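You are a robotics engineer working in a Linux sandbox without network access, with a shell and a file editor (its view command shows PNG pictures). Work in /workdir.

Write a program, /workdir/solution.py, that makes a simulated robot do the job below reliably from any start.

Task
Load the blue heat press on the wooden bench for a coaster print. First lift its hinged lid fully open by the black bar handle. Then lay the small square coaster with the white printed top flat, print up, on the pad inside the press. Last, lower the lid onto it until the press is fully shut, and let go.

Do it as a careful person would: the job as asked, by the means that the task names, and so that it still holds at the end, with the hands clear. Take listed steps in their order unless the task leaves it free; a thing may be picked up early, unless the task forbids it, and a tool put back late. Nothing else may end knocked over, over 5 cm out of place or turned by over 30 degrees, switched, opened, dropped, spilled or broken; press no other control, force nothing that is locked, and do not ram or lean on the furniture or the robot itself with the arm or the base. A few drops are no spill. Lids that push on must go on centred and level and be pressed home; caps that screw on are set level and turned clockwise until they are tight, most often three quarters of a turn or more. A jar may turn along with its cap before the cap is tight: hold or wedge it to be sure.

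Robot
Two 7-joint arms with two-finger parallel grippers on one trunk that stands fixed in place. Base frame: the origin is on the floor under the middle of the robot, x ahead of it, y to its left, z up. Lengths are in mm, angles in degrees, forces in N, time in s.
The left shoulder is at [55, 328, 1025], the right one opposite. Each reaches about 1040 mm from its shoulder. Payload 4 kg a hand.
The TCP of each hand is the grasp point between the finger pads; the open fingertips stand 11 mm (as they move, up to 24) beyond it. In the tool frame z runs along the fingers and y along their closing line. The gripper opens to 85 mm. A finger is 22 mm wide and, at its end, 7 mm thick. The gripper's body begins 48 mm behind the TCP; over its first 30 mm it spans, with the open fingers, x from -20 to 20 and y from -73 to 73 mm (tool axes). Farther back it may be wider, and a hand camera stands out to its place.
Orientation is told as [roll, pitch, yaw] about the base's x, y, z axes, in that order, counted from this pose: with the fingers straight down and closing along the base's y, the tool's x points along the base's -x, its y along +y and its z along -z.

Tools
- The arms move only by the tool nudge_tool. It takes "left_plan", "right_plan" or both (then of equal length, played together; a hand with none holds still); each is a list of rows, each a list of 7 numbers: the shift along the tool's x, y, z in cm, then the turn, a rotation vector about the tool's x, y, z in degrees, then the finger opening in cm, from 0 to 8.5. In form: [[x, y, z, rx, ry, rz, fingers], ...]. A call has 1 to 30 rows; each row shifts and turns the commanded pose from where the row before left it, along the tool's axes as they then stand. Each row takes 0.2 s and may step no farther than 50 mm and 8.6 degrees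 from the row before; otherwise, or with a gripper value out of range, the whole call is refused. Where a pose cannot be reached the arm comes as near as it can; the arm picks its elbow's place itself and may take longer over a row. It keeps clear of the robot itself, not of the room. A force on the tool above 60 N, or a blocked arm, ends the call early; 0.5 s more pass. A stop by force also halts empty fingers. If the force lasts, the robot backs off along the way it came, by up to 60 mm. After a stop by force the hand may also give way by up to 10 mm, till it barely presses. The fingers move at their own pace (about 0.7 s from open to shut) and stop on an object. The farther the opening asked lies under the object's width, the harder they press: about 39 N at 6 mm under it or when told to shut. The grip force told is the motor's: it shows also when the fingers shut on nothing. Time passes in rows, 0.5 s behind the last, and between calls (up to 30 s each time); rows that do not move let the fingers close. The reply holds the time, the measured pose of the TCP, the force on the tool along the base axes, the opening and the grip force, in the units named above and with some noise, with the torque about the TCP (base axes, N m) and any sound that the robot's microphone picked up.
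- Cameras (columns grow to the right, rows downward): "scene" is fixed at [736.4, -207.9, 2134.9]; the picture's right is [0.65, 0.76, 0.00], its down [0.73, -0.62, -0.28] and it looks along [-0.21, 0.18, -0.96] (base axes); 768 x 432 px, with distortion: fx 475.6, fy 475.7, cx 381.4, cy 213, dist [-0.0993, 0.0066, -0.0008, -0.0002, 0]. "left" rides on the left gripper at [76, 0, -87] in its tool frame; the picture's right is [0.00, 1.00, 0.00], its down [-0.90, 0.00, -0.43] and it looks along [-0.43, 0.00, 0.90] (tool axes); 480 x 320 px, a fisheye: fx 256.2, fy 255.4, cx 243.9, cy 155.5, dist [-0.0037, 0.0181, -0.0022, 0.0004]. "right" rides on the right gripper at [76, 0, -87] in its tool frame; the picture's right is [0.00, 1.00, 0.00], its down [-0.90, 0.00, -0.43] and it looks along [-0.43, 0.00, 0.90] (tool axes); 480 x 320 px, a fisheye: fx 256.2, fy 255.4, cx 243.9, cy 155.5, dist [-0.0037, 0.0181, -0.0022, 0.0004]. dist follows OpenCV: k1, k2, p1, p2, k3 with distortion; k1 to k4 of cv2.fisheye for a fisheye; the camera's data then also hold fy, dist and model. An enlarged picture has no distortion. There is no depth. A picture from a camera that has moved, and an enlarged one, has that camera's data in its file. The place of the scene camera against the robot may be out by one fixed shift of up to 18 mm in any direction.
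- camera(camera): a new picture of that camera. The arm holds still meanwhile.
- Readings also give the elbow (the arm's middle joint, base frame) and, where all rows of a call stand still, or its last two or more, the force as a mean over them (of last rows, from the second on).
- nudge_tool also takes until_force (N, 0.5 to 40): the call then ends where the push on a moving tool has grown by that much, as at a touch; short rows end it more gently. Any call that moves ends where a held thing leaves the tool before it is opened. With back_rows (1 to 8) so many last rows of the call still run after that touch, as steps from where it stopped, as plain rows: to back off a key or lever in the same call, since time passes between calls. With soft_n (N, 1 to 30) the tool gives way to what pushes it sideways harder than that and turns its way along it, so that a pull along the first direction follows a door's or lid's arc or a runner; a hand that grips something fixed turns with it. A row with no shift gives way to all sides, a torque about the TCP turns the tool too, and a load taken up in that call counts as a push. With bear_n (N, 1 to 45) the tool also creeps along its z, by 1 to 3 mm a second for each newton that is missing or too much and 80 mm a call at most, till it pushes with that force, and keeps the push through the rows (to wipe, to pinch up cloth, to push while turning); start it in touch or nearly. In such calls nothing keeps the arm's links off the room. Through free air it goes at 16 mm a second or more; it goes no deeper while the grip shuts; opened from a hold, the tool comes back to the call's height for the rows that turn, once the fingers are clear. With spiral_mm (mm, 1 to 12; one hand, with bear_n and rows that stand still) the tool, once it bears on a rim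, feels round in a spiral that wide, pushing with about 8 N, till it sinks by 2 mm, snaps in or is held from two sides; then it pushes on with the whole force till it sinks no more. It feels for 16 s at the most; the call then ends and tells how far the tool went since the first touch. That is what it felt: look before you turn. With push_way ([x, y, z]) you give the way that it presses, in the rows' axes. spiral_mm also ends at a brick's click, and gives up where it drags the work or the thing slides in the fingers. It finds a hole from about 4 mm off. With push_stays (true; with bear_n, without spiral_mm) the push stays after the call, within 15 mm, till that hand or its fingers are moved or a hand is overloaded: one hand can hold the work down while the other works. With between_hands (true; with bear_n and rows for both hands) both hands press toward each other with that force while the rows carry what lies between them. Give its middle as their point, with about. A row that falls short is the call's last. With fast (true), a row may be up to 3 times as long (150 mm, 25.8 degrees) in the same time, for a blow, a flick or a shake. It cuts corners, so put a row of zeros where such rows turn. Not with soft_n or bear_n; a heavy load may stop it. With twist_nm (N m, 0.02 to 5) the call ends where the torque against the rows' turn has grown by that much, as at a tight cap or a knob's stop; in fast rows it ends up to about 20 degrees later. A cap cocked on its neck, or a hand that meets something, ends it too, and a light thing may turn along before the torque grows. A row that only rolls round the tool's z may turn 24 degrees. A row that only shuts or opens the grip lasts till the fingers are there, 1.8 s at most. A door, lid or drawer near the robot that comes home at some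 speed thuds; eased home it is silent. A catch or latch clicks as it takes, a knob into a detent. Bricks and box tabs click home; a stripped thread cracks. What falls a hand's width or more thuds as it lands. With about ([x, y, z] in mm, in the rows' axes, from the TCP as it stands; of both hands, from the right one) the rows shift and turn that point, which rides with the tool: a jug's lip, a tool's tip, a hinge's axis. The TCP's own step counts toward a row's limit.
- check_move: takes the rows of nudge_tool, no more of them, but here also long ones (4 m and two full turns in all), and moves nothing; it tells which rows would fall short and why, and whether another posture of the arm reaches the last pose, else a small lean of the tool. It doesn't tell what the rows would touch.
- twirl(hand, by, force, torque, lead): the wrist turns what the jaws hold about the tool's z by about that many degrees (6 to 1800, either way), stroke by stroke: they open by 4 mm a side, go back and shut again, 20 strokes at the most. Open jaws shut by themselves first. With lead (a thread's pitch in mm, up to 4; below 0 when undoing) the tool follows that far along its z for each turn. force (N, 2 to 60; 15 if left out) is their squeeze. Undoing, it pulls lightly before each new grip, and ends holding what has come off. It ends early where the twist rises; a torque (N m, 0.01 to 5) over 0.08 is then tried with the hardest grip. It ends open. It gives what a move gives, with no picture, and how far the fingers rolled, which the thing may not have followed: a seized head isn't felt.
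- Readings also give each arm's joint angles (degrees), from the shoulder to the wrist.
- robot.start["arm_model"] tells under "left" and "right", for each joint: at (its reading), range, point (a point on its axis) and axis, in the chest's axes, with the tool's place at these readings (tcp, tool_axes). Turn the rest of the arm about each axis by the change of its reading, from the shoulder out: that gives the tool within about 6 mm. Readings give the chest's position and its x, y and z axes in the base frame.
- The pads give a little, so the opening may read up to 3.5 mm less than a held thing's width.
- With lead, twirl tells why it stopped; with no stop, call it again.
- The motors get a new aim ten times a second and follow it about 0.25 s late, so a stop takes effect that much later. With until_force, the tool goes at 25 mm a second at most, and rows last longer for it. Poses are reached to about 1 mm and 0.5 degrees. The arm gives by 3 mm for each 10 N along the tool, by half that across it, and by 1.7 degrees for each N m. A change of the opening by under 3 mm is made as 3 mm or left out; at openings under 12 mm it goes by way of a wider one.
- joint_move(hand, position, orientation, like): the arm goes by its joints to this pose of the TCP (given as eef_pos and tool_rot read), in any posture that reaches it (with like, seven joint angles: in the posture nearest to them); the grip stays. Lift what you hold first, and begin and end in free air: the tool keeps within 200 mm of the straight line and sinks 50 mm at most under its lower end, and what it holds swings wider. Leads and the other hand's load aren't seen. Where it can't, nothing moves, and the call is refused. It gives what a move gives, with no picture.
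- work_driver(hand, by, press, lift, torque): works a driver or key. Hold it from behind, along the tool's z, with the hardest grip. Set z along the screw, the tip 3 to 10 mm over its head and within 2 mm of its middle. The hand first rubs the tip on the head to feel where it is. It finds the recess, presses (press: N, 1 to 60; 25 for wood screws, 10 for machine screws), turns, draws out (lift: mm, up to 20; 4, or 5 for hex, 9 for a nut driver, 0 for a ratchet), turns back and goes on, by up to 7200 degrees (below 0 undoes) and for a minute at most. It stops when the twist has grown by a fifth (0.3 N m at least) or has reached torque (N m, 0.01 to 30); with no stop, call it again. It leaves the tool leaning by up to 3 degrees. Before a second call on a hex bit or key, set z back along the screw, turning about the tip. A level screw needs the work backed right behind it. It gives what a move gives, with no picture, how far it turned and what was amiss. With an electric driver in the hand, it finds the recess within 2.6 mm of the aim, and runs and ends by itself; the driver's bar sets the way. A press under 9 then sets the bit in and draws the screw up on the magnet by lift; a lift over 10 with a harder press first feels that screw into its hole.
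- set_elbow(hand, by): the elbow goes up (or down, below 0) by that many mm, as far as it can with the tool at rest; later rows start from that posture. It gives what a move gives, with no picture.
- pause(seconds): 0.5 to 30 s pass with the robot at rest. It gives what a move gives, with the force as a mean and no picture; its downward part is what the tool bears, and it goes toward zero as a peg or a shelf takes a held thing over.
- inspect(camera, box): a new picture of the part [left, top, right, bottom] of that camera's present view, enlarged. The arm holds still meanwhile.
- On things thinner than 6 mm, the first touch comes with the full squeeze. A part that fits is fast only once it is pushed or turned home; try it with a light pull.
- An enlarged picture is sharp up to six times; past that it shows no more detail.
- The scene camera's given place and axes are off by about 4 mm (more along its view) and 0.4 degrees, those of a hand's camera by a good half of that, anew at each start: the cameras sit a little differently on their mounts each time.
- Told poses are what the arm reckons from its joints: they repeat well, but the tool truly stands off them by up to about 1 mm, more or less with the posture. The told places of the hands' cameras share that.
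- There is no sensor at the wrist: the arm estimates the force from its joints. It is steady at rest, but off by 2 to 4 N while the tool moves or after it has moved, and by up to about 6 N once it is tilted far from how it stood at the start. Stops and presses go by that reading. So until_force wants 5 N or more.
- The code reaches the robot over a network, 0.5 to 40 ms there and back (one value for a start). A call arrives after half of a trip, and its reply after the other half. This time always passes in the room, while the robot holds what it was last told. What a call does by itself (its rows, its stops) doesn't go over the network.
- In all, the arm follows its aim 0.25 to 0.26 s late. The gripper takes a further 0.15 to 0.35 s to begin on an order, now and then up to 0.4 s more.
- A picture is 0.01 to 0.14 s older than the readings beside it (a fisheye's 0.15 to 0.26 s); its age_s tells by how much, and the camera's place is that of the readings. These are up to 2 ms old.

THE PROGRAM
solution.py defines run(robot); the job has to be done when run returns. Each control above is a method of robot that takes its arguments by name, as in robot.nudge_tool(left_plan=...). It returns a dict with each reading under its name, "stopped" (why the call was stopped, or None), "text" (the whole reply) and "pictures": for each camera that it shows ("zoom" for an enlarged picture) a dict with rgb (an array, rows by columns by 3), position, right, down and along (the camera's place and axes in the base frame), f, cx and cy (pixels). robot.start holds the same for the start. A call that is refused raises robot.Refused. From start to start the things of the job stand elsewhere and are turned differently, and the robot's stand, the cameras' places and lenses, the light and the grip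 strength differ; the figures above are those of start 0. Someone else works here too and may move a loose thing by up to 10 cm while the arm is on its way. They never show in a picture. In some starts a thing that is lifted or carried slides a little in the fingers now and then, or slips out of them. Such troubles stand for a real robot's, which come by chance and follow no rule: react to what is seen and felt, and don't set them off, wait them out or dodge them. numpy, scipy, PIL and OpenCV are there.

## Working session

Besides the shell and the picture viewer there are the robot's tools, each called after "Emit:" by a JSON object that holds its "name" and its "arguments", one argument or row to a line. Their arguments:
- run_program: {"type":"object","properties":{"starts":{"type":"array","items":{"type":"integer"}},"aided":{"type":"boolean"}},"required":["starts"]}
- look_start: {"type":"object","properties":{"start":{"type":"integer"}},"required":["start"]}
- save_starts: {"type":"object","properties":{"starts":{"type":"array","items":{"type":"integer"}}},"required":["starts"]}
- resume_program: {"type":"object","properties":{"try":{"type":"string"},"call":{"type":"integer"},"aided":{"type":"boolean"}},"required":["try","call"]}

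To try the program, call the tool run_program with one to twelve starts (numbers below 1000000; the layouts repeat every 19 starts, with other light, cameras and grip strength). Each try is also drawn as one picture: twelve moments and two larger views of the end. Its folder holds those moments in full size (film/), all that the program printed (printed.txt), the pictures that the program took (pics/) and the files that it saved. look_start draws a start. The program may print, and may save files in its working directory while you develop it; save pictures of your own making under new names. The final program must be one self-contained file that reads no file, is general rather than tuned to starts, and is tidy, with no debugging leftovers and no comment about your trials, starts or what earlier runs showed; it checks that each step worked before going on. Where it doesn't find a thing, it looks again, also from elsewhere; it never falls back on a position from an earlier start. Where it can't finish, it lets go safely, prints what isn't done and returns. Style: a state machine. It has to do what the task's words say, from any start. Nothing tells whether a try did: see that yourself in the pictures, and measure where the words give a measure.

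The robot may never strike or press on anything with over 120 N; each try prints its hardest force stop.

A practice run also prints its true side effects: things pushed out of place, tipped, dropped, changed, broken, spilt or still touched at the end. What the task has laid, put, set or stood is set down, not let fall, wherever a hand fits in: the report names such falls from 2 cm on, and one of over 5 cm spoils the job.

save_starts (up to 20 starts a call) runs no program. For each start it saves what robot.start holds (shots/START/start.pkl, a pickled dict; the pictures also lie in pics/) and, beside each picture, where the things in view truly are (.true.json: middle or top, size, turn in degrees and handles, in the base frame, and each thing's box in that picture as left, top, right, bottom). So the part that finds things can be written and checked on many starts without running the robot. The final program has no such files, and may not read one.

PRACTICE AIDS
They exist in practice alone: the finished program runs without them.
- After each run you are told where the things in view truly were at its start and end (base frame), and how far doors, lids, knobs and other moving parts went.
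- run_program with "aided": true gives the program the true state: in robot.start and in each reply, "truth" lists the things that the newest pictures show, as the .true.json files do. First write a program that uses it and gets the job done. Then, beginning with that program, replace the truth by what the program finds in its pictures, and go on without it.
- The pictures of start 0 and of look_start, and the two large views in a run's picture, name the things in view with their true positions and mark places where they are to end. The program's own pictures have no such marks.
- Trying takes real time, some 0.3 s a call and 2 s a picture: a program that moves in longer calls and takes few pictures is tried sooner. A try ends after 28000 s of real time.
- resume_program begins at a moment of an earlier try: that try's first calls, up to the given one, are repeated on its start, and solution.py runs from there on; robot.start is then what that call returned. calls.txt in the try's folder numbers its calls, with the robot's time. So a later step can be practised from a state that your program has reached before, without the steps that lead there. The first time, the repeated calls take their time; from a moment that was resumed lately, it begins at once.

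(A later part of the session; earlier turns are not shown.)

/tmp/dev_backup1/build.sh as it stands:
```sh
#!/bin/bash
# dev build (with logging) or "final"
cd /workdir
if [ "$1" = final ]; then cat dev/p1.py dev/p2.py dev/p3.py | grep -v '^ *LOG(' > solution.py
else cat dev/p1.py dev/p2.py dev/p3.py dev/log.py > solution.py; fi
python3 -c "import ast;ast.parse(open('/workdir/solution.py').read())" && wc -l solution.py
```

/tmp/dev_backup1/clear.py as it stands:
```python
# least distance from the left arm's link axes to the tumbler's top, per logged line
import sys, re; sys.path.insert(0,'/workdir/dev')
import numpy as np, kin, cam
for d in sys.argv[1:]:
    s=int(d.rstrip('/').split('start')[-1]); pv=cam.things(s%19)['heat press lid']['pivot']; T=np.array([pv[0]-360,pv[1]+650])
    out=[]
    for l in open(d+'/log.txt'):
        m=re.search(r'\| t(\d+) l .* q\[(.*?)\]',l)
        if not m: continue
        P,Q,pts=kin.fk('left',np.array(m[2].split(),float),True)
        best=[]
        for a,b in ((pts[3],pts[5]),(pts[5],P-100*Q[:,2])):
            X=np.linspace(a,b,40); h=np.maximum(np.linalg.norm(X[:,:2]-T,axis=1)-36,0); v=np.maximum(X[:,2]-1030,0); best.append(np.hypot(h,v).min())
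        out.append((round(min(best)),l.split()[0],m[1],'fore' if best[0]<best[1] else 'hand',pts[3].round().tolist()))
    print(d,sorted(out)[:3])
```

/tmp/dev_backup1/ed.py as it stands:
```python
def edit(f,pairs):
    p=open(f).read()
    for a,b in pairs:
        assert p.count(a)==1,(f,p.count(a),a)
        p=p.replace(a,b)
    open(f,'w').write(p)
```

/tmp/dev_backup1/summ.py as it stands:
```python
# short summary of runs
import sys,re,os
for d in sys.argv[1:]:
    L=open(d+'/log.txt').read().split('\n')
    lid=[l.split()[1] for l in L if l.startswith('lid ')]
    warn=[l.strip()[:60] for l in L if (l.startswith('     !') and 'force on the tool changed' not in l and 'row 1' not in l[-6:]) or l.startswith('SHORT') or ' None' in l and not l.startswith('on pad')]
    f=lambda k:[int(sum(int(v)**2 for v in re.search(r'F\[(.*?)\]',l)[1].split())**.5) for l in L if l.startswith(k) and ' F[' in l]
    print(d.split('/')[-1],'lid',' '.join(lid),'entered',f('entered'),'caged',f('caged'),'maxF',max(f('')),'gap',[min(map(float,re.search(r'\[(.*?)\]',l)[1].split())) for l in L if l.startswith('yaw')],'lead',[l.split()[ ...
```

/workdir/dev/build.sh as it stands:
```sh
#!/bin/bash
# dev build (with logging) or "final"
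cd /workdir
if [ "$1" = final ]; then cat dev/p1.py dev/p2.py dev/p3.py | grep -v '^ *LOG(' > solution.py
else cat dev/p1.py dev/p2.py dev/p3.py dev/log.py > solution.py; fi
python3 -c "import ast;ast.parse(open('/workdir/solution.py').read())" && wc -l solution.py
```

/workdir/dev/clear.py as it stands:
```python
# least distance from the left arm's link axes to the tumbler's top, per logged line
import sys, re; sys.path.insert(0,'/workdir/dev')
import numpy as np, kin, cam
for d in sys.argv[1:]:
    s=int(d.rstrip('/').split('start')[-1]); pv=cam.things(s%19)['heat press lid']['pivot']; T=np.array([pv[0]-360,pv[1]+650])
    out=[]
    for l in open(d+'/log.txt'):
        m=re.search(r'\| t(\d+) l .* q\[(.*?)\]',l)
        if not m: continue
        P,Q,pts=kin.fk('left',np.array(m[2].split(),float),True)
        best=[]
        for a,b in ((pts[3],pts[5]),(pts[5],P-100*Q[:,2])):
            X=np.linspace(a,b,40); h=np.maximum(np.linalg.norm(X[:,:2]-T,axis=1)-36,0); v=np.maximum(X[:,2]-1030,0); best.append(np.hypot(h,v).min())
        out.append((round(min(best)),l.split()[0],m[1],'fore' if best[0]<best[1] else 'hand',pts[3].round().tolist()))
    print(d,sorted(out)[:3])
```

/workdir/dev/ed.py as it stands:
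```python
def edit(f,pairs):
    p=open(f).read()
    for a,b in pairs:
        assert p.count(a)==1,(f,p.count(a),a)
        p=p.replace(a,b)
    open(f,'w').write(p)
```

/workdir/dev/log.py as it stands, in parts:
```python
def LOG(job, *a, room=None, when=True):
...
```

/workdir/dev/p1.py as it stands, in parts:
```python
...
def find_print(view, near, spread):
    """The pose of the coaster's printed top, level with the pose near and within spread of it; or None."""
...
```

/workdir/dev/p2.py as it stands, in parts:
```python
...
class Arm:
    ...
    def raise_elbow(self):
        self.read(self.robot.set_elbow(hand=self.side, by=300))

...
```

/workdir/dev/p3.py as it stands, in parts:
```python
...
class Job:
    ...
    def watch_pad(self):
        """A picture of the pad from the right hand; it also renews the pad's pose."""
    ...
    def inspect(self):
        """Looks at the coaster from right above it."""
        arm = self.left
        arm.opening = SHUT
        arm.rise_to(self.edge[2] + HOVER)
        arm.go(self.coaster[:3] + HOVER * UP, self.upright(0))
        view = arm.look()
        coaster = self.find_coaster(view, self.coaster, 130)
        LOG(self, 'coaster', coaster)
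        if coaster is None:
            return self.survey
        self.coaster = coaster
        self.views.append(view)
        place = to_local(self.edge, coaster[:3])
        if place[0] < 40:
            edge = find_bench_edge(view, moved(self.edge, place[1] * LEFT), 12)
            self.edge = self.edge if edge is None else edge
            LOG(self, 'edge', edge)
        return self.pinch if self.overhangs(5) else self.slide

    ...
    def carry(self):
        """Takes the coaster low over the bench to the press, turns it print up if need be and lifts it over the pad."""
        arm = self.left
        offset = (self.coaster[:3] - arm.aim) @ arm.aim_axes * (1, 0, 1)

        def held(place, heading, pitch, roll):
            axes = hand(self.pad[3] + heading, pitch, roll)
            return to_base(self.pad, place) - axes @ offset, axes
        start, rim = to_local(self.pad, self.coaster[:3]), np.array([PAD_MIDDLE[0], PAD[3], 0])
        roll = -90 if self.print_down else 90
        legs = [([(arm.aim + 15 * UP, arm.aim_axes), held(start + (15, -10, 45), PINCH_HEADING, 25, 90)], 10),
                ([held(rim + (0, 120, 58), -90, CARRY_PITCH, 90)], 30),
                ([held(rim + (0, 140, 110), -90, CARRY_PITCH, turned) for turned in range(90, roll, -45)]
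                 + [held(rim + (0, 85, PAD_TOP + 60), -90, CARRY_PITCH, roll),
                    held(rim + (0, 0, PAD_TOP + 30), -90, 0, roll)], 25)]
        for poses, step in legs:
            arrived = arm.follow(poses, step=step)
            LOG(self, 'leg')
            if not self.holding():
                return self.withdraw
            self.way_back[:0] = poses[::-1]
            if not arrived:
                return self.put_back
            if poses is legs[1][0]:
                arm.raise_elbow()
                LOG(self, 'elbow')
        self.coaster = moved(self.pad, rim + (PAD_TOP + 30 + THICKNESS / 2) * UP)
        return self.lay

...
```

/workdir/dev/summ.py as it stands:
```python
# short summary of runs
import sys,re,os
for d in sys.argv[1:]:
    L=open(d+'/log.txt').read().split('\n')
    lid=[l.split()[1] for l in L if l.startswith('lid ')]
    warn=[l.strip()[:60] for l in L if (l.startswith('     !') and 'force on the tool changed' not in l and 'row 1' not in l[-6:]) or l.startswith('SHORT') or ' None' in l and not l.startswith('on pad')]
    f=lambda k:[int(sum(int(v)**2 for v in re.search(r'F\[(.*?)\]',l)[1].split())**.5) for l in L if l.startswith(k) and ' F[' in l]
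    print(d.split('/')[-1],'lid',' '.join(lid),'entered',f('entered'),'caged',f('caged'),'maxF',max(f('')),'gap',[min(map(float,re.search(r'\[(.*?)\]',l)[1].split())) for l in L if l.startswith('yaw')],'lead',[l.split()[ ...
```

Emit:
{"name": "run_program", "arguments": {
  "starts": [2]
}}

```text
start 2: the program ran to its end; ended at 256 s after 128 calls; force stops 0; side effects: none; picture: runs/021_start2/film.png
truly, at the start (base frame, mm): heat press lid middle [662.0, -250.0, 1024.0], turned to -0.0 degrees (shut 0.0, open 60.0); wood coaster middle [637.0, 282.0, 902.0], turned 22.0 degrees; steel tumbler middle [510.0, 400.0, 965.0], turned 0.0 degrees; heat press power switch middle [453.0, -130.0, 948.0], turned to -20.0 degrees (shut -20.0, open 20.0); heat press middle [700.0, -250.0, 975.0], turned -90.0 degrees; tumbler press power switch middle [713.0, 445.0, 959.0], turned to -20.0 degrees (shut -20.0, open 20.0); steel tumbler middle [510.0, 700.0, 965.0], turned 0.0 degrees
truly, at the end (base frame, mm): heat press lid middle [662.0, -250.0, 1025.0], turned to 0.1 degrees (shut 0.0, open 60.0); wood coaster middle [650.0, -249.0, 994.0], turned -25.0 degrees; heat press pad top [650.0, -250.0, 992.0], turned -90.0 degrees; steel tumbler middle [510.0, 400.0, 965.0], turned 0.0 degrees; heat press power switch middle [453.0, -130.0, 948.0], turned to -20.0 degrees (shut -20.0, open 20.0); heat press middle [700.0, -250.0, 975.0], turned -90.0 degrees
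truly, parts that move: heat press lid turns from 0 (shut) to 60 (open) degrees: -0 at the start, -0 to 60 on the way, 0.1 at the end; heat press power switch turns from -20 (shut) to 20 (open) degrees: -20 at the start, -20 to -20 on the way, -20 at the end; tumbler press power switch turns from -20 (shut) to 20 (open) degrees: -20 at the start, -20 to -20 on the way, -20 at the end; tumbler press clamp turns from 0 (shut) to 100 (open) degrees: 100 at the start, 100 to 100 on the way, 100 at the end; resin cabinet top drawer slides from 0 (shut) to 380 (open) mm: 0 at the start, 0 to 0 on the way, 0 at the end
Done: the coaster lies on the pad and the press is shut.
get_ready locate_press measure_hinge open_lid check_pad survey inspect slide inspect pinch carry withdraw check_pad survey inspect slide inspect slide inspect pinch carry lay withdraw check_pad centre check_pad shut_lid
```

```bash
cd /workdir; sed -n '/^pinch/,$p' runs/021_start2/log.txt | cut -c1-200; python3 dev/clear.py runs/021_start2
```

```text
pinch | t81 l p[420 252 1095] F[-1 -1 0] w0.0 q[-12 9 -28 89 4 83 -17] 
swung | t90 l p[353 346 1232] F[2 -3 1] w29.9 q[-100 20 -49 115 -61 102 -142] 
seen [416.5 251.8 904.5 22.2] | t91 l p[352 345 1041] F[1 -4 4] w29.9 q[-89 48 -39 127 -48 76 -117] 
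standoff | t93 l p[354 346 902] F[1 -4 4] w29.9 q[-84 70 -30 123 -41 64 -104] 
in | t96 l p[381 287 903] F[0 -3 4] w29.9 q[-79 73 -35 129 -50 53 -98] 
carry | t98 l p[381 287 903] F[0 -4 4] w4.8 q[-79 73 -35 129 -50 53 -98] 
leg | t100 l p[398 272 971] F[-2 -3 1] w4.8 q[-74 35 -43 133 -58 51 -122] 
     ! t102 stopped in row 10 (left hand): the held thing left the tool; the commanded pose is now the measured one
leg | t102 l p[594 99 982] F[-1 -2 3] w0.0 q[-23 45 -35 87 -41 54 -161] stopped in row 10 (left hand): the held thing left the tool; the comma
withdraw | t102 l p[594 99 982] F[-1 -2 3] w0.0 q[-23 45 -35 87 -41 54 -161] stopped in row 10 (left hand): the held thing left the tool; the comma
back | t108 l p[374 338 1229] F[0 0 3] w0.0 q[-36 12 7 85 -48 118 -150] 
check_pad | t118 l p[373 336 1279] F[-2 -4 2] w0.0 q[-9 -14 -4 80 -3 89 4] 
pad [699.3 -248.9 899.5 0.1] | t119 r p[428 -229 1251] F[-1 0 0] w85.1 q[-13 -14 -27 89 2 70 -15] 
on pad None | t119 r p[428 -229 1251] F[-1 0 0] w85.1 q[-13 -14 -27 89 2 70 -15] 
survey | t119 r p[428 -229 1251] F[-1 0 0] w85.1 q[-13 -14 -27 89 2 70 -15] 
edge [407.4 180.5 899.5 0.1] coaster [571.5 84.7 904.5 14.5] | t121 l p[443 181 1189] F[-1 -3 4] w85.1 q[-2 -2 -30 87 12 73 -30] 
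inspect | t121 l p[443 181 1189] F[-1 -3 4] w85.1 q[-2 -2 -30 87 12 73 -30] 
coaster [571.8 84.9 904.5 14.6] | t123 l p[571 84 1095] F[1 -2 0] w0.0 q[14 38 -30 47 18 96 -35] 
slide | t123 l p[571 84 1095] F[1 -2 0] w0.0 q[14 38 -30 47 18 96 -35] 
yaw 0 [89.0 93.0 138.0 115.0 62.0] | t123 l p[571 84 1095] F[1 -2 0] w0.0 q[14 38 -30 47 18 96 -35] 
     ! t136 stopped in row 11 (left hand): the force on the tool changed by as much as was asked; the commanded pose now lies on the row's line, as far along as the tool got
touch 899.4 | t137 l p[588 87 924] F[0 -1 7] w0.0 q[11 44 -28 69 20 70 -38] 
coaster None | t137 l p[588 87 924] F[0 -1 7] w0.0 q[11 44 -28 69 20 70 -38] 
inspect | t138 l p[588 87 933] F[1 -2 2] w0.0 q[11 44 -28 68 20 71 -38] 
coaster [654.4 135.4 904.5 14.9] | t141 l p[572 85 1094] F[1 0 2] w0.0 q[15 38 -27 47 17 96 -35] 
slide | t141 l p[572 85 1094] F[1 0 2] w0.0 q[15 38 -27 47 17 96 -35] 
yaw -60 [24.0 104.0 28.0 55.0 37.0] | t141 l p[572 85 1094] F[1 0 2] w0.0 q[15 38 -27 47 17 96 -35] 
     ! t156 stopped in row 11 (left hand): the force on the tool changed by as much as was asked; the commanded pose now lies on the row's line, as far along as the tool got
touch 904.0 | t156 l p[665 136 930] F[-2 -2 6] w0.0 q[0 46 -37 70 31 60 22] 
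coaster [653.3 135.1 904.5 14.9] | t156 l p[665 136 930] F[-2 -2 6] w0.0 q[0 46 -37 70 31 60 22] 
leg [-134.6 66.1 -0.0] offset [16.7 -1.3 0.0] | t156 l p[665 136 930] F[-2 -2 6] w0.0 q[0 46 -37 70 31 60 22] 
coaster [521.5 199.6 904.0 14.8] | t160 l p[533 200 930] F[2 -4 8] w0.0 q[-13 28 -40 102 27 45 21] 
leg [-103.2 51.0 -0.0] offset [16.4 -1.3 0.0] | t160 l p[533 200 930] F[2 -4 8] w0.0 q[-13 28 -40 102 27 45 21] 
coaster [419.8 252.1 904.0 3.9] | t163 l p[430 252 930] F[3 -5 8] w0.0 q[-30 16 -49 120 19 37 30] 
inspect | t165 l p[428 253 939] F[-1 -1 0] w0.0 q[-32 14 -50 120 17 39 32] 
coaster [420.3 252.9 904.0 5.7] | t168 l p[420 251 1094] F[2 -4 2] w0.0 q[-26 13 -48 88 9 84 -22] 
edge [407.5 252.9 899.0 0.1] | t168 l p[420 251 1094] F[2 -4 2] w0.0 q[-26 13 -48 88 9 84 -22] 
pinch | t168 l p[420 251 1094] F[2 -4 2] w0.0 q[-26 13 -48 88 9 84 -22] 
swung | t177 l p[353 347 1232] F[0 -4 3] w29.9 q[-100 20 -49 115 -61 102 -141] 
seen [417.2 252.8 904.0 5.4] | t178 l p[352 346 1042] F[1 -3 3] w29.9 q[-89 48 -39 127 -48 76 -117] 
standoff | t180 l p[352 347 901] F[1 -2 3] w29.9 q[-84 70 -30 123 -41 64 -105] 
in | t184 l p[381 289 903] F[0 -2 1] w29.9 q[-79 74 -35 128 -50 53 -99] 
carry | t185 l p[381 289 903] F[0 -3 2] w4.8 q[-79 73 -35 128 -50 53 -99] 
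leg | t187 l p[398 274 971] F[1 -3 3] w4.8 q[-74 35 -44 133 -57 50 -123] 
leg | t190 l p[631 68 984] F[-1 -2 2] w4.8 q[-16 50 -33 74 -36 59 -168] 
     ! t191 left hand out of reach, approached as far as the arm can: row 1
elbow | t191 l p[631 68 985] F[-2 -2 2] w4.8 q[-7 47 -16 74 -49 66 -160] 
leg | t194 l p[632 -43 1020] F[0 -2 1] w4.8 q[-10 63 -32 77 -74 66 -136] 
lay | t194 l p[632 -43 1020] F[0 -2 1] w4.8 q[-10 63 -32 77 -74 66 -136] 
pad [698.7 -248.9 899.0 0.2] | t195 r p[428 -230 1250] F[-1 1 2] w85.1 q[-13 -14 -27 89 2 70 -15] 
in hand [646.1 -99.4 1023.5 -24.0] | t195 r p[428 -230 1250] F[-1 1 2] w85.1 q[-13 -14 -27 89 2 70 -15] 
down 32.6 | t198 l p[635 -60 994] F[0 -3 7] w4.8 q[-8 66 -32 76 -75 64 -133] 
released | t201 l p[670 -5 991] F[1 -3 3] w22.1 q[-11 69 -29 68 -71 71 -139] 
withdraw | t201 l p[670 -5 991] F[1 -3 3] w22.1 q[-11 69 -29 68 -71 71 -139] 
back | t207 l p[374 336 1230] F[3 -2 2] w22.1 q[-71 31 -39 97 -55 111 -147] 
check_pad | t216 l p[374 336 1278] F[1 -2 1] w22.1 q[-9 -14 -4 80 -3 89 4] 
pad [700.0 -249.1 899.0 0.2] | t217 r p[428 -230 1251] F[-2 -1 0] w85.1 q[-13 -14 -27 89 2 69 -15] 
on pad [653.0 -116.5 996.0 65.8] | t217 r p[428 -230 1251] F[-2 -1 0] w85.1 q[-13 -14 -27 89 2 69 -15] 
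centre | t217 r p[428 -230 1251] F[-2 -1 0] w85.1 q[-13 -14 -27 89 2 69 -15] 
     ! t224 stopped in row 11 (right hand): the force on the tool changed by as much as was asked; the commanded pose now lies on the row's line, as far along as the tool got
touch 997.1 | t224 r p[639 -133 1023] F[-1 -1 3] w0.0 q[4 26 -32 92 48 42 -60] 
coaster [653.0 -116.4 996.0 66.1] | t224 r p[639 -133 1023] F[-1 -1 3] w0.0 q[4 26 -32 92 48 42 -60] 
coaster [652.4 -246.4 996.0 66.2] | t228 r p[638 -263 1023] F[-1 2 5] w0.0 q[-18 22 -36 100 39 32 -40] 
check_pad | t231 r p[574 -266 1122] F[-1 0 0] w0.0 q[-31 8 -48 97 20 44 -24] 
pad [696.1 -248.8 899.0 -0.1] | t232 r p[429 -228 1252] F[0 0 -1] w84.9 q[-34 -17 -38 88 -7 70 -6] 
on pad [648.6 -247.4 996.0 -25.4] | t232 r p[429 -228 1252] F[0 0 -1] w84.9 q[-34 -17 -38 88 -7 70 -6] 
shut_lid | t232 r p[429 -228 1252] F[0 0 -1] w84.9 q[-34 -17 -38 88 -7 70 -6] 
lid 60.55 | t236 r p[702 -290 1426] F[-2 -1 0] w82.1 q[0 27 -23 20 22 85 33] 
entered | t241 r p[760 -290 1368] F[-1 -1 2] w82.1 q[-2 30 -22 26 22 75 32] 
caged | t242 r p[763 -290 1362] F[-5 -1 1] w63.2 q[-2 30 -23 28 21 74 31] 
near | t248 r p[550 -290 1136] F[-3 0 0] w63.2 q[-27 -7 -31 122 13 7 21] 
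     ! t252 heard: click / stopped in row 16 (right hand): the force on the tool changed by as much as was asked; the commanded pose now lies on the row's line, as far along as the tool got
stop True | t252 r p[546 -289 1117] F[-2 -1 3] w63.2 q[-43 -7 -47 126 19 0 16] stopped in row 16 (right hand): the force on the tool changed by as mu
opened | t253 r p[541 -290 1120] F[-3 0 -1] w82.3 q[-36 -8 -40 126 18 2 16] 
lid -0.03 | t255 r p[477 -290 1170] F[-1 -1 -2] w82.3 q[-6 -20 -13 126 9 16 24] 
runs/021_start2 [(57, 'released', '201', 'fore', [443.0, 411.0, 1179.0]), (57, 'withdraw', '201', 'fore', [443.0, 411.0, 1179.0]), (83, 'down', '198', 'fore', [438.0, 390.0, 1199.0])]
```

View /workdir/runs/021_start2/film.png

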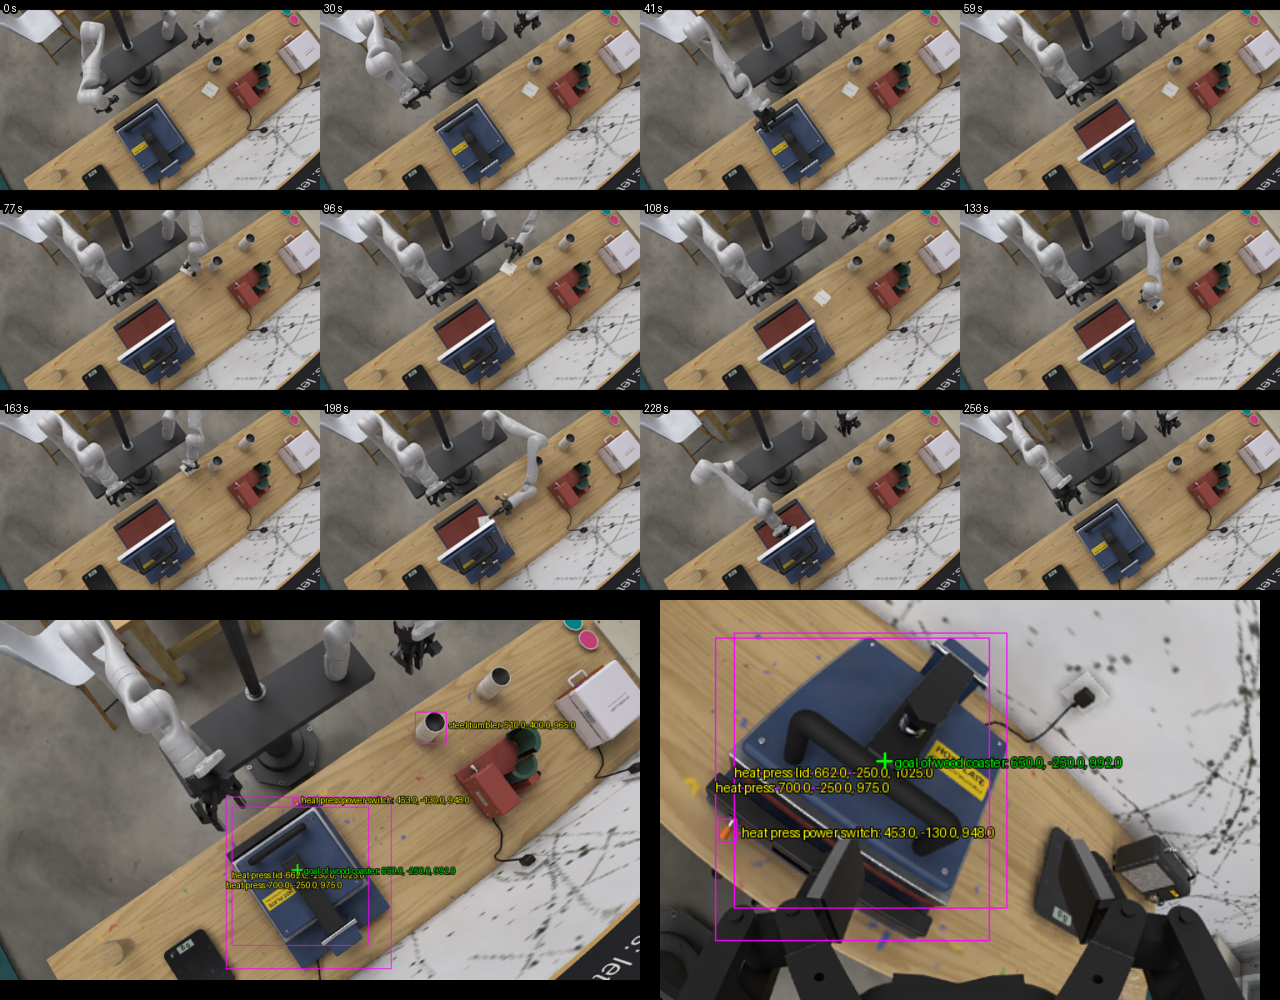

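```bash
cd /workdir; python3 - <<'E'
import sys; sys.path.insert(0,'dev')
from ed import edit
edit('dev/p3.py',[('''            if poses is legs[1][0]:
                arm.raise_elbow()
                LOG(self, 'elbow')
''',''),
('''        arm = self.left
        coaster = find_print(self.watch_pad(), self.coaster, 60)
''','''        arm = self.left
        arm.raise_elbow()
        LOG(self, 'elbow')
        coaster = find_print(self.watch_pad(), self.coaster, 60)
''')])
E
dev/build.sh
```

```text
1059 solution.py
```

Emit:
{"name": "run_program", "arguments": {
  "starts": [12,15,16,17,18]
}}

```text
start 12: the program ran to its end; ended at 184 s after 94 calls; force stops 0; side effects: none; picture: runs/022_start12/film.png
truly, at the start (base frame, mm): heat press lid middle [662.0, -200.0, 1024.0], turned to -0.0 degrees (shut 0.0, open 60.0); wood coaster middle [614.0, 243.0, 902.0], turned -109.0 degrees; steel tumbler middle [510.0, 450.0, 965.0], turned 0.0 degrees; heat press power switch middle [453.0, -80.0, 948.0], turned to -20.0 degrees (shut -20.0, open 20.0); heat press middle [700.0, -200.0, 975.0], turned -90.0 degrees; tumbler press power switch middle [713.0, 495.0, 959.0], turned to -20.0 degrees (shut -20.0, open 20.0)
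truly, at the end (base frame, mm): heat press lid middle [662.0, -200.0, 1025.0], turned to 0.1 degrees (shut 0.0, open 60.0); wood coaster middle [652.0, -201.0, 994.0], turned -144.0 degrees; heat press pad top [650.0, -200.0, 992.0], turned -90.0 degrees; heat press power switch middle [453.0, -80.0, 948.0], turned to -20.0 degrees (shut -20.0, open 20.0); steel tumbler middle [510.0, 450.0, 965.0], turned 0.0 degrees; heat press middle [700.0, -200.0, 975.0], turned -90.0 degrees
truly, parts that move: heat press lid turns from 0 (shut) to 60 (open) degrees: -0 at the start, -0 to 60 on the way, 0.1 at the end; heat press power switch turns from -20 (shut) to 20 (open) degrees: -20 at the start, -20 to -20 on the way, -20 at the end; tumbler press power switch turns from -20 (shut) to 20 (open) degrees: -20 at the start, -20 to -20 on the way, -20 at the end; resin cabinet top drawer slides from 0 (shut) to 380 (open) mm: 0 at the start, 0 to 0 on the way, 0 at the end
Done: the coaster lies on the pad and the press is shut.
get_ready locate_press measure_hinge open_lid check_pad survey inspect slide inspect slide inspect pinch carry lay withdraw check_pad centre check_pad shut_lid

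start 15: the program ran to its end; ended at 168 s after 85 calls; force stops 0; side effects: none; picture: runs/022_start15/film.png
truly, at the start (base frame, mm): heat press lid middle [712.0, -250.0, 1024.0], turned to -0.0 degrees (shut 0.0, open 60.0); wood coaster middle [506.0, 228.0, 902.0], turned 24.0 degrees; steel tumbler middle [560.0, 400.0, 965.0], turned 0.0 degrees; heat press power switch middle [503.0, -130.0, 948.0], turned to -20.0 degrees (shut -20.0, open 20.0); heat press middle [750.0, -250.0, 975.0], turned -90.0 degrees; tumbler press power switch middle [763.0, 445.0, 959.0], turned to -20.0 degrees (shut -20.0, open 20.0); steel tumbler middle [560.0, 700.0, 965.0], turned 0.0 degrees
truly, at the end (base frame, mm): heat press lid middle [712.0, -250.0, 1025.0], turned to 0.1 degrees (shut 0.0, open 60.0); wood coaster middle [700.0, -250.0, 994.0], turned -6.0 degrees; heat press pad top [700.0, -250.0, 992.0], turned -90.0 degrees; heat press power switch middle [503.0, -130.0, 948.0], turned to -20.0 degrees (shut -20.0, open 20.0); steel tumbler middle [560.0, 400.0, 965.0], turned 0.0 degrees; heat press middle [750.0, -250.0, 975.0], turned -90.0 degrees
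truly, parts that move: heat press lid turns from 0 (shut) to 60 (open) degrees: -0 at the start, -0 to 60 on the way, 0.1 at the end; heat press power switch turns from -20 (shut) to 20 (open) degrees: -20 at the start, -20 to -20 on the way, -20 at the end; tumbler press power switch turns from -20 (shut) to 20 (open) degrees: -20 at the start, -20 to -20 on the way, -20 at the end; resin cabinet top drawer slides from 0 (shut) to 380 (open) mm: 0 at the start, 0 to 0 on the way, 0 at the end
Done: the coaster lies on the pad and the press is shut.
get_ready locate_press measure_hinge open_lid check_pad survey inspect slide inspect pinch carry lay withdraw check_pad centre check_pad shut_lid

start 16: the program ran to its end; ended at 189 s after 94 calls; force stops 0; side effects: none; picture: runs/022_start16/film.png
truly, at the start (base frame, mm): heat press lid middle [712.0, -250.0, 1024.0], turned to -0.0 degrees (shut 0.0, open 60.0); wood coaster middle [611.0, 240.0, 902.0], turned 0.0 degrees; steel tumbler middle [560.0, 400.0, 965.0], turned 0.0 degrees; heat press power switch middle [503.0, -130.0, 948.0], turned to -20.0 degrees (shut -20.0, open 20.0); heat press middle [750.0, -250.0, 975.0], turned -90.0 degrees; tumbler press power switch middle [763.0, 445.0, 959.0], turned to -20.0 degrees (shut -20.0, open 20.0); steel tumbler middle [560.0, 700.0, 965.0], turned 0.0 degrees
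truly, at the end (base frame, mm): heat press lid middle [712.0, -250.0, 1025.0], turned to 0.1 degrees (shut 0.0, open 60.0); wood coaster middle [693.0, -251.0, 994.0], turned -14.0 degrees; heat press pad top [700.0, -250.0, 992.0], turned -90.0 degrees; heat press power switch middle [503.0, -130.0, 948.0], turned to -20.0 degrees (shut -20.0, open 20.0); steel tumbler middle [560.0, 400.0, 965.0], turned 0.0 degrees; heat press middle [750.0, -250.0, 975.0], turned -90.0 degrees
truly, parts that move: heat press lid turns from 0 (shut) to 60 (open) degrees: -0 at the start, -0 to 60 on the way, 0.1 at the end; heat press power switch turns from -20 (shut) to 20 (open) degrees: -20 at the start, -20 to -20 on the way, -20 at the end; tumbler press power switch turns from -20 (shut) to 20 (open) degrees: -20 at the start, -20 to -20 on the way, -20 at the end; tumbler press clamp turns from 0 (shut) to 100 (open) degrees: 100 at the start, 100 to 100 on the way, 100 at the end; resin cabinet top drawer slides from 0 (shut) to 380 (open) mm: 0 at the start, 0 to 0 on the way, 0 at the end
Done: the coaster lies on the pad and the press is shut.
get_ready locate_press measure_hinge open_lid check_pad survey inspect slide inspect pinch carry lay withdraw check_pad centre check_pad centre check_pad shut_lid

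start 17: the program ran to its end; ended at 175 s after 92 calls; force stops 0; side effects: none; picture: runs/022_start17/film.png
truly, at the start (base frame, mm): heat press lid middle [612.0, -200.0, 1024.0], turned to -0.0 degrees (shut 0.0, open 60.0); wood coaster middle [397.0, 302.0, 902.0], turned 12.0 degrees; steel tumbler middle [460.0, 450.0, 965.0], turned 0.0 degrees; heat press power switch middle [403.0, -80.0, 948.0], turned to -20.0 degrees (shut -20.0, open 20.0); heat press middle [650.0, -200.0, 975.0], turned -90.0 degrees; tumbler press power switch middle [663.0, 495.0, 959.0], turned to -20.0 degrees (shut -20.0, open 20.0)
truly, at the end (base frame, mm): heat press lid middle [612.0, -200.0, 1025.0], turned to 0.1 degrees (shut 0.0, open 60.0); wood coaster middle [596.0, -200.0, 994.0], turned -14.0 degrees; heat press pad top [600.0, -200.0, 992.0], turned -90.0 degrees; steel tumbler middle [460.0, 450.0, 965.0], turned 0.0 degrees; heat press power switch middle [403.0, -80.0, 948.0], turned to -20.0 degrees (shut -20.0, open 20.0); heat press middle [650.0, -200.0, 975.0], turned -90.0 degrees
truly, parts that move: heat press lid turns from 0 (shut) to 60 (open) degrees: -0 at the start, -0 to 60 on the way, 0.1 at the end; heat press power switch turns from -20 (shut) to 20 (open) degrees: -20 at the start, -20 to -20 on the way, -20 at the end; tumbler press power switch turns from -20 (shut) to 20 (open) degrees: -20 at the start, -20 to -20 on the way, -20 at the end; resin cabinet top drawer slides from 0 (shut) to 380 (open) mm: 0 at the start, 0 to 0 on the way, 0 at the end
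Done: the coaster lies on the pad and the press is shut.
get_ready locate_press measure_hinge open_lid check_pad survey inspect slide inspect pinch carry lay withdraw check_pad centre check_pad centre check_pad shut_lid

start 18: the program ran to its end; ended at 296 s after 152 calls; force stops 0; side effects: none; picture: runs/022_start18/film.png
truly, at the start (base frame, mm): heat press lid middle [712.0, -200.0, 1024.0], turned to -0.0 degrees (shut 0.0, open 60.0); wood coaster middle [502.0, 297.0, 902.0], turned 168.0 degrees; steel tumbler middle [560.0, 450.0, 965.0], turned 0.0 degrees; heat press power switch middle [503.0, -80.0, 948.0], turned to -20.0 degrees (shut -20.0, open 20.0); heat press middle [750.0, -200.0, 975.0], turned -90.0 degrees
truly, at the end (base frame, mm): heat press lid middle [712.0, -200.0, 1025.0], turned to 0.1 degrees (shut 0.0, open 60.0); wood coaster middle [702.0, -196.0, 994.0], turned 139.0 degrees; heat press pad top [700.0, -200.0, 992.0], turned -90.0 degrees; heat press power switch middle [503.0, -80.0, 948.0], turned to -20.0 degrees (shut -20.0, open 20.0); steel tumbler middle [560.0, 450.0, 965.0], turned 0.0 degrees; heat press middle [750.0, -200.0, 975.0], turned -90.0 degrees
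truly, parts that move: heat press lid turns from 0 (shut) to 60 (open) degrees: -0 at the start, -0 to 60 on the way, 0.1 at the end; heat press power switch turns from -20 (shut) to 20 (open) degrees: -20 at the start, -20 to -20 on the way, -20 at the end; tumbler press power switch turns from -20 (shut) to 20 (open) degrees: -20 at the start, -20 to -20 on the way, -20 at the end; resin cabinet top drawer slides from 0 (shut) to 380 (open) mm: 0 at the start, 0 to 0 on the way, 0 at the end; blank cabinet left door turns from 0 (shut) to 100 (open) degrees: 0 at the start, 0 to 0 on the way, 0 at the end
Done: the coaster lies on the pad and the press is shut.
get_ready locate_press measure_hinge open_lid check_pad survey inspect slide inspect pinch put_back withdraw check_pad survey inspect slide inspect pinch carry withdraw check_pad survey inspect slide inspect pinch carry lay withdraw check_pad centre check_pad shut_lid
```

```bash
cd /workdir; python3 dev/summ.py runs/022_*; python3 dev/clear.py runs/022_*; echo; sed -n '/^slide/,/^lay/p' runs/022_start18/log.txt | grep -v "force on the tool changed" | cut -c1-170 | head -64; echo; sed -n '/^centre/,/^shut/p' runs/022_start16/log.txt | cut -c1-170;  sed -n '/^centre/,/^shut/p' runs/022_start17/log.txt | cut -c1-170
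```

```text
022_start12 lid 0.04 60.22 60.32 0.25 entered [2, 1] caged [4, 9] maxF 9 gap [42.0, 82.0] lead ['33.5'] legs 1 ['coaster None | t72 l p[629 243 924] F[-2 1 4] w0.0 q[3 42 -1']
022_start15 lid -0.21 59.99 60.54 -0.1 entered [2, 2] caged [3, 4] maxF 7 gap [78.8] lead ['28.8'] legs 2 []
022_start16 lid 0.1 60.28 60.24 0.09 entered [2, 4] caged [5, 6] maxF 8 gap [66.9] lead ['29.7'] legs 2 ['coaster None | t140 r p[690 -132 1018] F[-2 -1 3] w0.0 q[-5 ']
022_start17 lid 0.02 60.07 60.68 0.11 entered [2, 4] caged [2, 9] maxF 9 gap [57.9] lead ['27.8'] legs 1 ['coaster None | t131 r p[593 -76 1018] F[-1 1 5] w0.0 q[5 29 ', 'SHORT [-3.3 3.0 -1.8] [-0.5 0.4 0.6] | t160 r p[713 -236 136']
022_start18 lid -0.26 60.06 60.22 -0.03 entered [3, 4] caged [3, 5] maxF 9 gap [57.9, 53.9, -11.0] lead ['27.8'] legs 6 ['! t158 stopped in row 1 (left hand): the held thing left the']
runs/022_start12 [(70, 'lay', '116', 'fore', [420.0, 476.0, 1187.0]), (70, 'leg', '116', 'fore', [420.0, 476.0, 1187.0]), (85, 'released', '126', 'fore', [436.0, 388.0, 1204.0])]
runs/022_start15 [(56, 'released', '112', 'fore', [459.0, 356.0, 1156.0]), (56, 'withdraw', '112', 'fore', [459.0, 356.0, 1156.0]), (89, 'lay', '104', 'fore', [439.0, 362.0, 1205.0])]
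runs/022_start16 [(67, 'released', '116', 'fore', [458.0, 335.0, 1162.0]), (67, 'withdraw', '116', 'fore', [458.0, 335.0, 1162.0]), (95, 'lay', '108', 'fore', [440.0, 349.0, 1204.0])]
runs/022_start17 [(80, 'lay', '99', 'fore', [403.0, 499.0, 1200.0]), (80, 'leg', '99', 'fore', [403.0, 499.0, 1200.0]), (93, 'released', '108', 'fore', [419.0, 406.0, 1230.0])]
runs/022_start18 [(60, 'released', '240', 'fore', [455.0, 391.0, 1156.0]), (60, 'withdraw', '240', 'fore', [455.0, 391.0, 1156.0]), (82, 'lay', '232', 'fore', [436.0, 416.0, 1192.0])]

slide | t64 l p[503 298 1095] F[0 -1 0] w0.0 q[-6 19 -16 75 5 86 -9] 
yaw 0 [57.9 148.9 58.9 80.9 98.9] | t64 l p[503 298 1095] F[0 -1 0] w0.0 q[-6 19 -16 75 5 86 -9] 
touch 905.0 | t70 l p[519 296 929] F[-1 -1 5] w0.0 q[-5 28 -14 94 8 59 -11] 
coaster [502.9 296.2 905.6 78.4] | t70 l p[519 296 929] F[-1 -1 5] w0.0 q[-5 28 -14 94 8 59 -11] 
leg [-37.2 -3.0 -0.0] offset [16.6 0.4 -0.0] | t70 l p[519 296 929] F[-1 -1 5] w0.0 q[-5 28 -14 94 8 59 -11] 
coaster [467.3 293.4 905.0 78.4] | t72 l p[484 294 929] F[2 0 5] w0.0 q[-5 24 -14 101 7 56 -12] 
inspect | t73 l p[482 294 938] F[0 -1 0] w0.0 q[-5 23 -14 100 7 58 -11] 
coaster [464.0 294.4 905.0 78.9] | t75 l p[468 293 1095] F[0 0 -1] w0.0 q[-6 14 -14 82 3 85 -8] 
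edge [454.6 294.4 900.0 0.1] | t75 l p[468 293 1095] F[0 0 -1] w0.0 q[-6 14 -14 82 3 85 -8] 
pinch | t75 l p[468 293 1095] F[0 0 -1] w0.0 q[-6 14 -14 82 3 85 -8] 
swung | t86 l p[400 390 1233] F[-2 -2 -1] w30.0 q[-82 24 -32 105 -64 105 -144] 
seen [461.5 297.4 905.0 78.5] | t87 l p[399 389 1041] F[-1 -1 -1] w30.0 q[-77 47 -26 116 -53 87 -118] 
standoff | t89 l p[400 392 904] F[-1 -2 -1] w30.0 q[-74 66 -22 112 -48 77 -106] 
in | t93 l p[427 332 902] F[-1 -1 0] w30.0 q[-69 67 -26 118 -55 68 -101] 
put_back | t94 l p[427 332 902] F[-1 -1 0] w0.0 q[-69 67 -26 118 -55 69 -101] 
released | t97 l p[399 391 902] F[-1 -2 -1] w22.0 q[-74 66 -22 112 -47 77 -106] 
withdraw | t97 l p[399 391 902] F[-1 -2 -1] w22.0 q[-74 66 -22 112 -47 77 -106] 
back | t101 l p[374 336 1230] F[-2 -1 -1] w22.0 q[-84 17 -33 116 -66 105 -138] 
check_pad | t110 l p[374 336 1280] F[0 -1 -1] w22.0 q[-10 -14 -5 80 -3 89 5] 
pad [749.5 -196.3 900.0 0.2] | t111 r p[478 -179 1252] F[1 0 -3] w85.2 q[-37 -5 -60 81 10 69 -24] 
on pad None | t111 r p[478 -179 1252] F[1 0 -3] w85.2 q[-37 -5 -60 81 10 69 -24] 
survey | t111 r p[478 -179 1252] F[1 0 -3] w85.2 q[-37 -5 -60 81 10 69 -24] 
edge [454.6 232.9 900.0 0.1] coaster [514.4 304.3 905.0 80.6] | t114 l p[493 235 1190] F[0 -2 0] w85.2 q[-4 1 -21 84 8 71 -19] 
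inspect | t114 l p[493 235 1190] F[0 -2 0] w85.2 q[-4 1 -21 84 8 71 -19] 
coaster [514.4 302.8 905.0 80.5] | t116 l p[515 303 1095] F[0 0 -1] w0.0 q[-8 21 -17 73 6 87 -8] 
slide | t116 l p[515 303 1095] F[0 0 -1] w0.0 q[-8 21 -17 73 6 87 -8] 
yaw 0 [53.9 145.0 55.0 77.0 97.9] | t116 l p[515 303 1095] F[0 0 -1] w0.0 q[-8 21 -17 73 6 87 -8] 
touch 904.8 | t128 l p[531 303 929] F[-2 0 5] w0.0 q[-7 29 -15 91 8 60 -10] 
coaster [514.7 302.2 905.0 80.0] | t128 l p[531 303 929] F[-2 0 5] w0.0 q[-7 29 -15 91 8 60 -10] 
leg [-49.3 0.8 -0.0] offset [16.2 0.8 -0.0] | t128 l p[531 303 929] F[-2 0 5] w0.0 q[-7 29 -15 91 8 60 -10] 
coaster [467.5 302.9 904.8 81.5] | t130 l p[483 304 929] F[3 -1 4] w0.0 q[-8 24 -16 101 8 56 -10] 
leg [-2.1 0.1 -0.0] offset [15.9 1.1 -0.0] | t130 l p[483 304 929] F[3 -1 4] w0.0 q[-8 24 -16 101 8 56 -10] 
coaster [466.2 303.0 904.8 81.4] | t131 l p[482 304 929] F[3 0 5] w0.0 q[-8 23 -16 101 8 56 -10] 
inspect | t132 l p[479 304 938] F[-1 0 -1] w0.0 q[-8 23 -16 100 7 58 -10] 
coaster [464.1 303.7 904.8 81.3] | t135 l p[466 303 1095] F[0 -1 0] w0.0 q[-8 14 -16 82 4 84 -7] 
edge [454.7 303.7 899.8 0.1] | t135 l p[466 303 1095] F[0 -1 0] w0.0 q[-8 14 -16 82 4 84 -7] 
pinch | t135 l p[466 303 1095] F[0 -1 0] w0.0 q[-8 14 -16 82 4 84 -7] 
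swung | t144 l p[400 399 1232] F[-2 -2 -1] w30.0 q[-83 25 -33 104 -63 105 -144] 
seen [460.9 305.4 904.8 80.8] | t145 l p[400 398 1042] F[-2 -2 -1] w30.0 q[-78 48 -27 114 -52 88 -119] 
standoff | t147 l p[399 401 902] F[-2 -2 -1] w30.0 q[-75 66 -22 111 -47 78 -107] 
in | t151 l p[427 341 902] F[-2 -2 -1] w30.0 q[-70 68 -26 117 -54 69 -103] 
carry | t152 l p[427 341 902] F[-2 -1 0] w4.8 q[-70 68 -26 117 -54 69 -102] 
leg | t154 l p[446 326 970] F[-2 -2 -1] w4.8 q[-62 35 -26 121 -56 63 -124] 
leg | t157 l p[684 120 984] F[-1 -2 -1] w0.0 q[-14 54 -23 60 -38 72 -167] 
withdraw | t157 l p[684 120 984] F[-1 -2 -1] w0.0 q[-14 54 -23 60 -38 72 -167] 
     ! t158 stopped in row 1 (left hand): the held thing left the tool; the commanded pose is now the measured one
back | t160 l p[373 336 996] F[-1 -2 0] w0.0 q[-55 28 -22 109 -34 81 -130] 
check_pad | t172 l p[373 336 1280] F[0 -1 0] w0.0 q[-9 -14 -4 80 -3 89 4] 
pad [750.1 -195.7 899.8 0.3] | t172 r p[478 -179 1250] F[0 0 -3] w85.2 q[-37 -5 -60 81 10 69 -24] 
on pad None | t172 r p[478 -179 1250] F[0 0 -3] w85.2 q[-37 -5 -60 81 10 69 -24] 
survey | t172 r p[478 -179 1250] F[0 0 -3] w85.2 q[-37 -5 -60 81 10 69 -24] 
edge [454.9 232.9 899.8 0.1] coaster [712.9 42.2 904.8 82.2] | t175 l p[493 234 1190] F[0 -1 -1] w85.2 q[-2 1 -20 84 8 71 -19] 
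inspect | t175 l p[493 234 1190] F[0 -1 -1] w85.2 q[-2 1 -20 84 8 71 -19] 
coaster [712.4 40.9 904.8 82.5] | t178 l p[713 42 1093] F[-1 -1 0] w0.0 q[15 37 -20 56 17 59 -33] 
slide | t178 l p[713 42 1093] F[-1 -1 0] w0.0 q[15 37 -20 56 17 59 -33] 
yaw 75 [-11.0 43.0 62.9 43.0 127.0] | t178 l p[713 42 1093] F[-1 -1 0] w0.0 q[15 37 -20 56 17 59 -33] 
touch 903.6 | t193 l p[718 46 928] F[-1 -1 3] w0.0 q[21 42 -4 76 5 31 -102] 
coaster [712.7 40.8 904.8 81.7] | t193 l p[718 46 928] F[-1 -1 3] w0.0 q[21 42 -4 76 5 31 -102] 
leg [-7.5 40.0 -0.0] offset [16.4 -0.2 0.0] | t193 l p[718 46 928] F[-1 -1 3] w0.0 q[21 42 -4 76 5 31 -102] 
coaster [707.3 77.6 903.6 81.4] | t194 l p[711 83 928] F[-1 -2 2] w0.0 q[16 39 -6 81 4 29 -98] 
leg [-135.3 64.7 -0.0] offset [14.7 0.8 0.0] | t194 l p[711 83 928] F[-1 -2 2] w0.0 q[16 39 -6 81 4 29 -98] 
coaster [574.4 141.8 903.6 85.0] | t198 l p[576 148 928] F[1 -2 3] w0.0 q[11 23 -8 112 1 14 -94] 
leg [-108.4 51.1 -0.0] offset [13.3 1.7 0.0] | t198 l p[576 148 928] F[1 -2 3] w0.0 q[11 23 -8 112 1 14 -94] 
coaster [466.6 193.6 903.6 85.0] | t202 l p[468 200 928] F[1 -3 5] w0.0 q[-3 11 -20 131 -5 7 -85] 

centre | t131 r p[480 -232 1252] F[-2 0 0] w82.8 q[-51 -12 -55 84 -6 68 -6] 
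     ! t139 stopped in row 14 (right hand): the force on the tool changed by as much as was asked; the commanded pose now lies on the row's line, as far along as the tool
touch 991.9 | t140 r p[690 -132 1018] F[-2 -1 3] w0.0 q[-5 38 -51 83 63 53 -64] 
coaster None | t140 r p[690 -132 1018] F[-2 -1 3] w0.0 q[-5 38 -51 83 63 53 -64] 
check_pad | t143 r p[626 -130 1117] F[-1 -2 -1] w0.0 q[-10 28 -59 82 53 62 -58] 
pad [748.3 -251.6 900.0 -0.1] | t146 r p[480 -230 1252] F[-2 1 -2] w85.1 q[-55 -13 -57 84 -8 68 -5] 
on pad [650.9 -195.2 997.0 66.4] | t146 r p[480 -230 1252] F[-2 1 -2] w85.1 q[-55 -13 -57 84 -8 68 -5] 
centre | t146 r p[480 -230 1252] F[-2 1 -2] w85.1 q[-55 -13 -57 84 -8 68 -5] 
     ! t152 stopped in row 11 (right hand): the force on the tool changed by as much as was asked; the commanded pose now lies on the row's line, as far along as the tool
touch 996.8 | t153 r p[647 -207 1023] F[-3 -1 5] w0.0 q[-130 -29 -125 96 -36 34 18] 
coaster [653.6 -193.6 997.0 66.8] | t153 r p[647 -207 1023] F[-3 -1 5] w0.0 q[-130 -29 -125 96 -36 34 18] 
coaster [695.9 -252.6 997.0 75.6] | t155 r p[694 -263 1023] F[-3 0 5] w0.0 q[-143 -31 -130 90 -42 37 28] 
check_pad | t158 r p[631 -265 1122] F[-1 0 -1] w0.0 q[-131 -20 -120 88 -27 48 16] 
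pad [749.2 -253.7 900.0 -0.0] | t160 r p[481 -231 1251] F[-2 -1 0] w85.1 q[-91 10 -124 84 26 72 -32] 
on pad [694.7 -254.3 997.0 -15.3] | t160 r p[481 -231 1251] F[-2 -1 0] w85.1 q[-91 10 -124 84 26 72 -32] 
shut_lid | t160 r p[481 -231 1251] F[-2 -1 0] w85.1 q[-91 10 -124 84 26 72 -32] 
centre | t123 r p[380 -181 1250] F[1 1 0] w85.3 q[-14 -19 -35 90 2 73 -22] 
     ! t130 stopped in row 13 (right hand): the force on the tool changed by as much as was asked; the commanded pose now lies on the row's line, as far along as the tool
touch 991.7 | t131 r p[593 -76 1018] F[-1 1 5] w0.0 q[5 29 -47 94 61 52 -78] 
coaster None | t131 r p[593 -76 1018] F[-1 1 5] w0.0 q[5 29 -47 94 61 52 -78] 
check_pad | t134 r p[529 -75 1116] F[0 1 -1] w0.0 q[1 18 -54 90 48 62 -68] 
pad [648.3 -202.0 899.5 0.0] | t136 r p[381 -180 1250] F[1 0 0] w85.3 q[-11 -18 -34 90 4 72 -24] 
on pad [562.8 -127.8 996.5 77.8] | t136 r p[381 -180 1250] F[1 0 0] w85.3 q[-11 -18 -34 90 4 72 -24] 
centre | t136 r p[381 -180 1250] F[1 0 0] w85.3 q[-11 -18 -34 90 4 72 -24] 
     ! t142 stopped in row 11 (right hand): the force on the tool changed by as much as was asked; the commanded pose now lies on the row's line, as far along as the tool
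touch 996.5 | t143 r p[557 -143 1022] F[-1 0 5] w0.0 q[-4 18 -43 106 52 41 -70] 
coaster [567.1 -126.8 996.5 77.9] | t143 r p[557 -143 1022] F[-1 0 5] w0.0 q[-4 18 -43 106 52 41 -70] 
coaster [600.3 -198.6 996.5 75.8] | t146 r p[589 -217 1022] F[-2 3 4] w0.0 q[-17 18 -44 106 47 34 -55] 
check_pad | t149 r p[526 -218 1121] F[1 1 -1] w0.0 q[-32 2 -54 102 20 45 -31] 
pad [648.5 -200.6 899.5 -0.2] | t151 r p[380 -180 1250] F[0 0 0] w84.8 q[-27 -22 -39 90 -6 73 -14] 
on pad [596.8 -200.6 996.5 -14.4] | t151 r p[380 -180 1250] F[0 0 0] w84.8 q[-27 -22 -39 90 -6 73 -14] 
shut_lid | t151 r p[380 -180 1250] F[0 0 0] w84.8 q[-27 -22 -39 90 -6 73 -14] 
```

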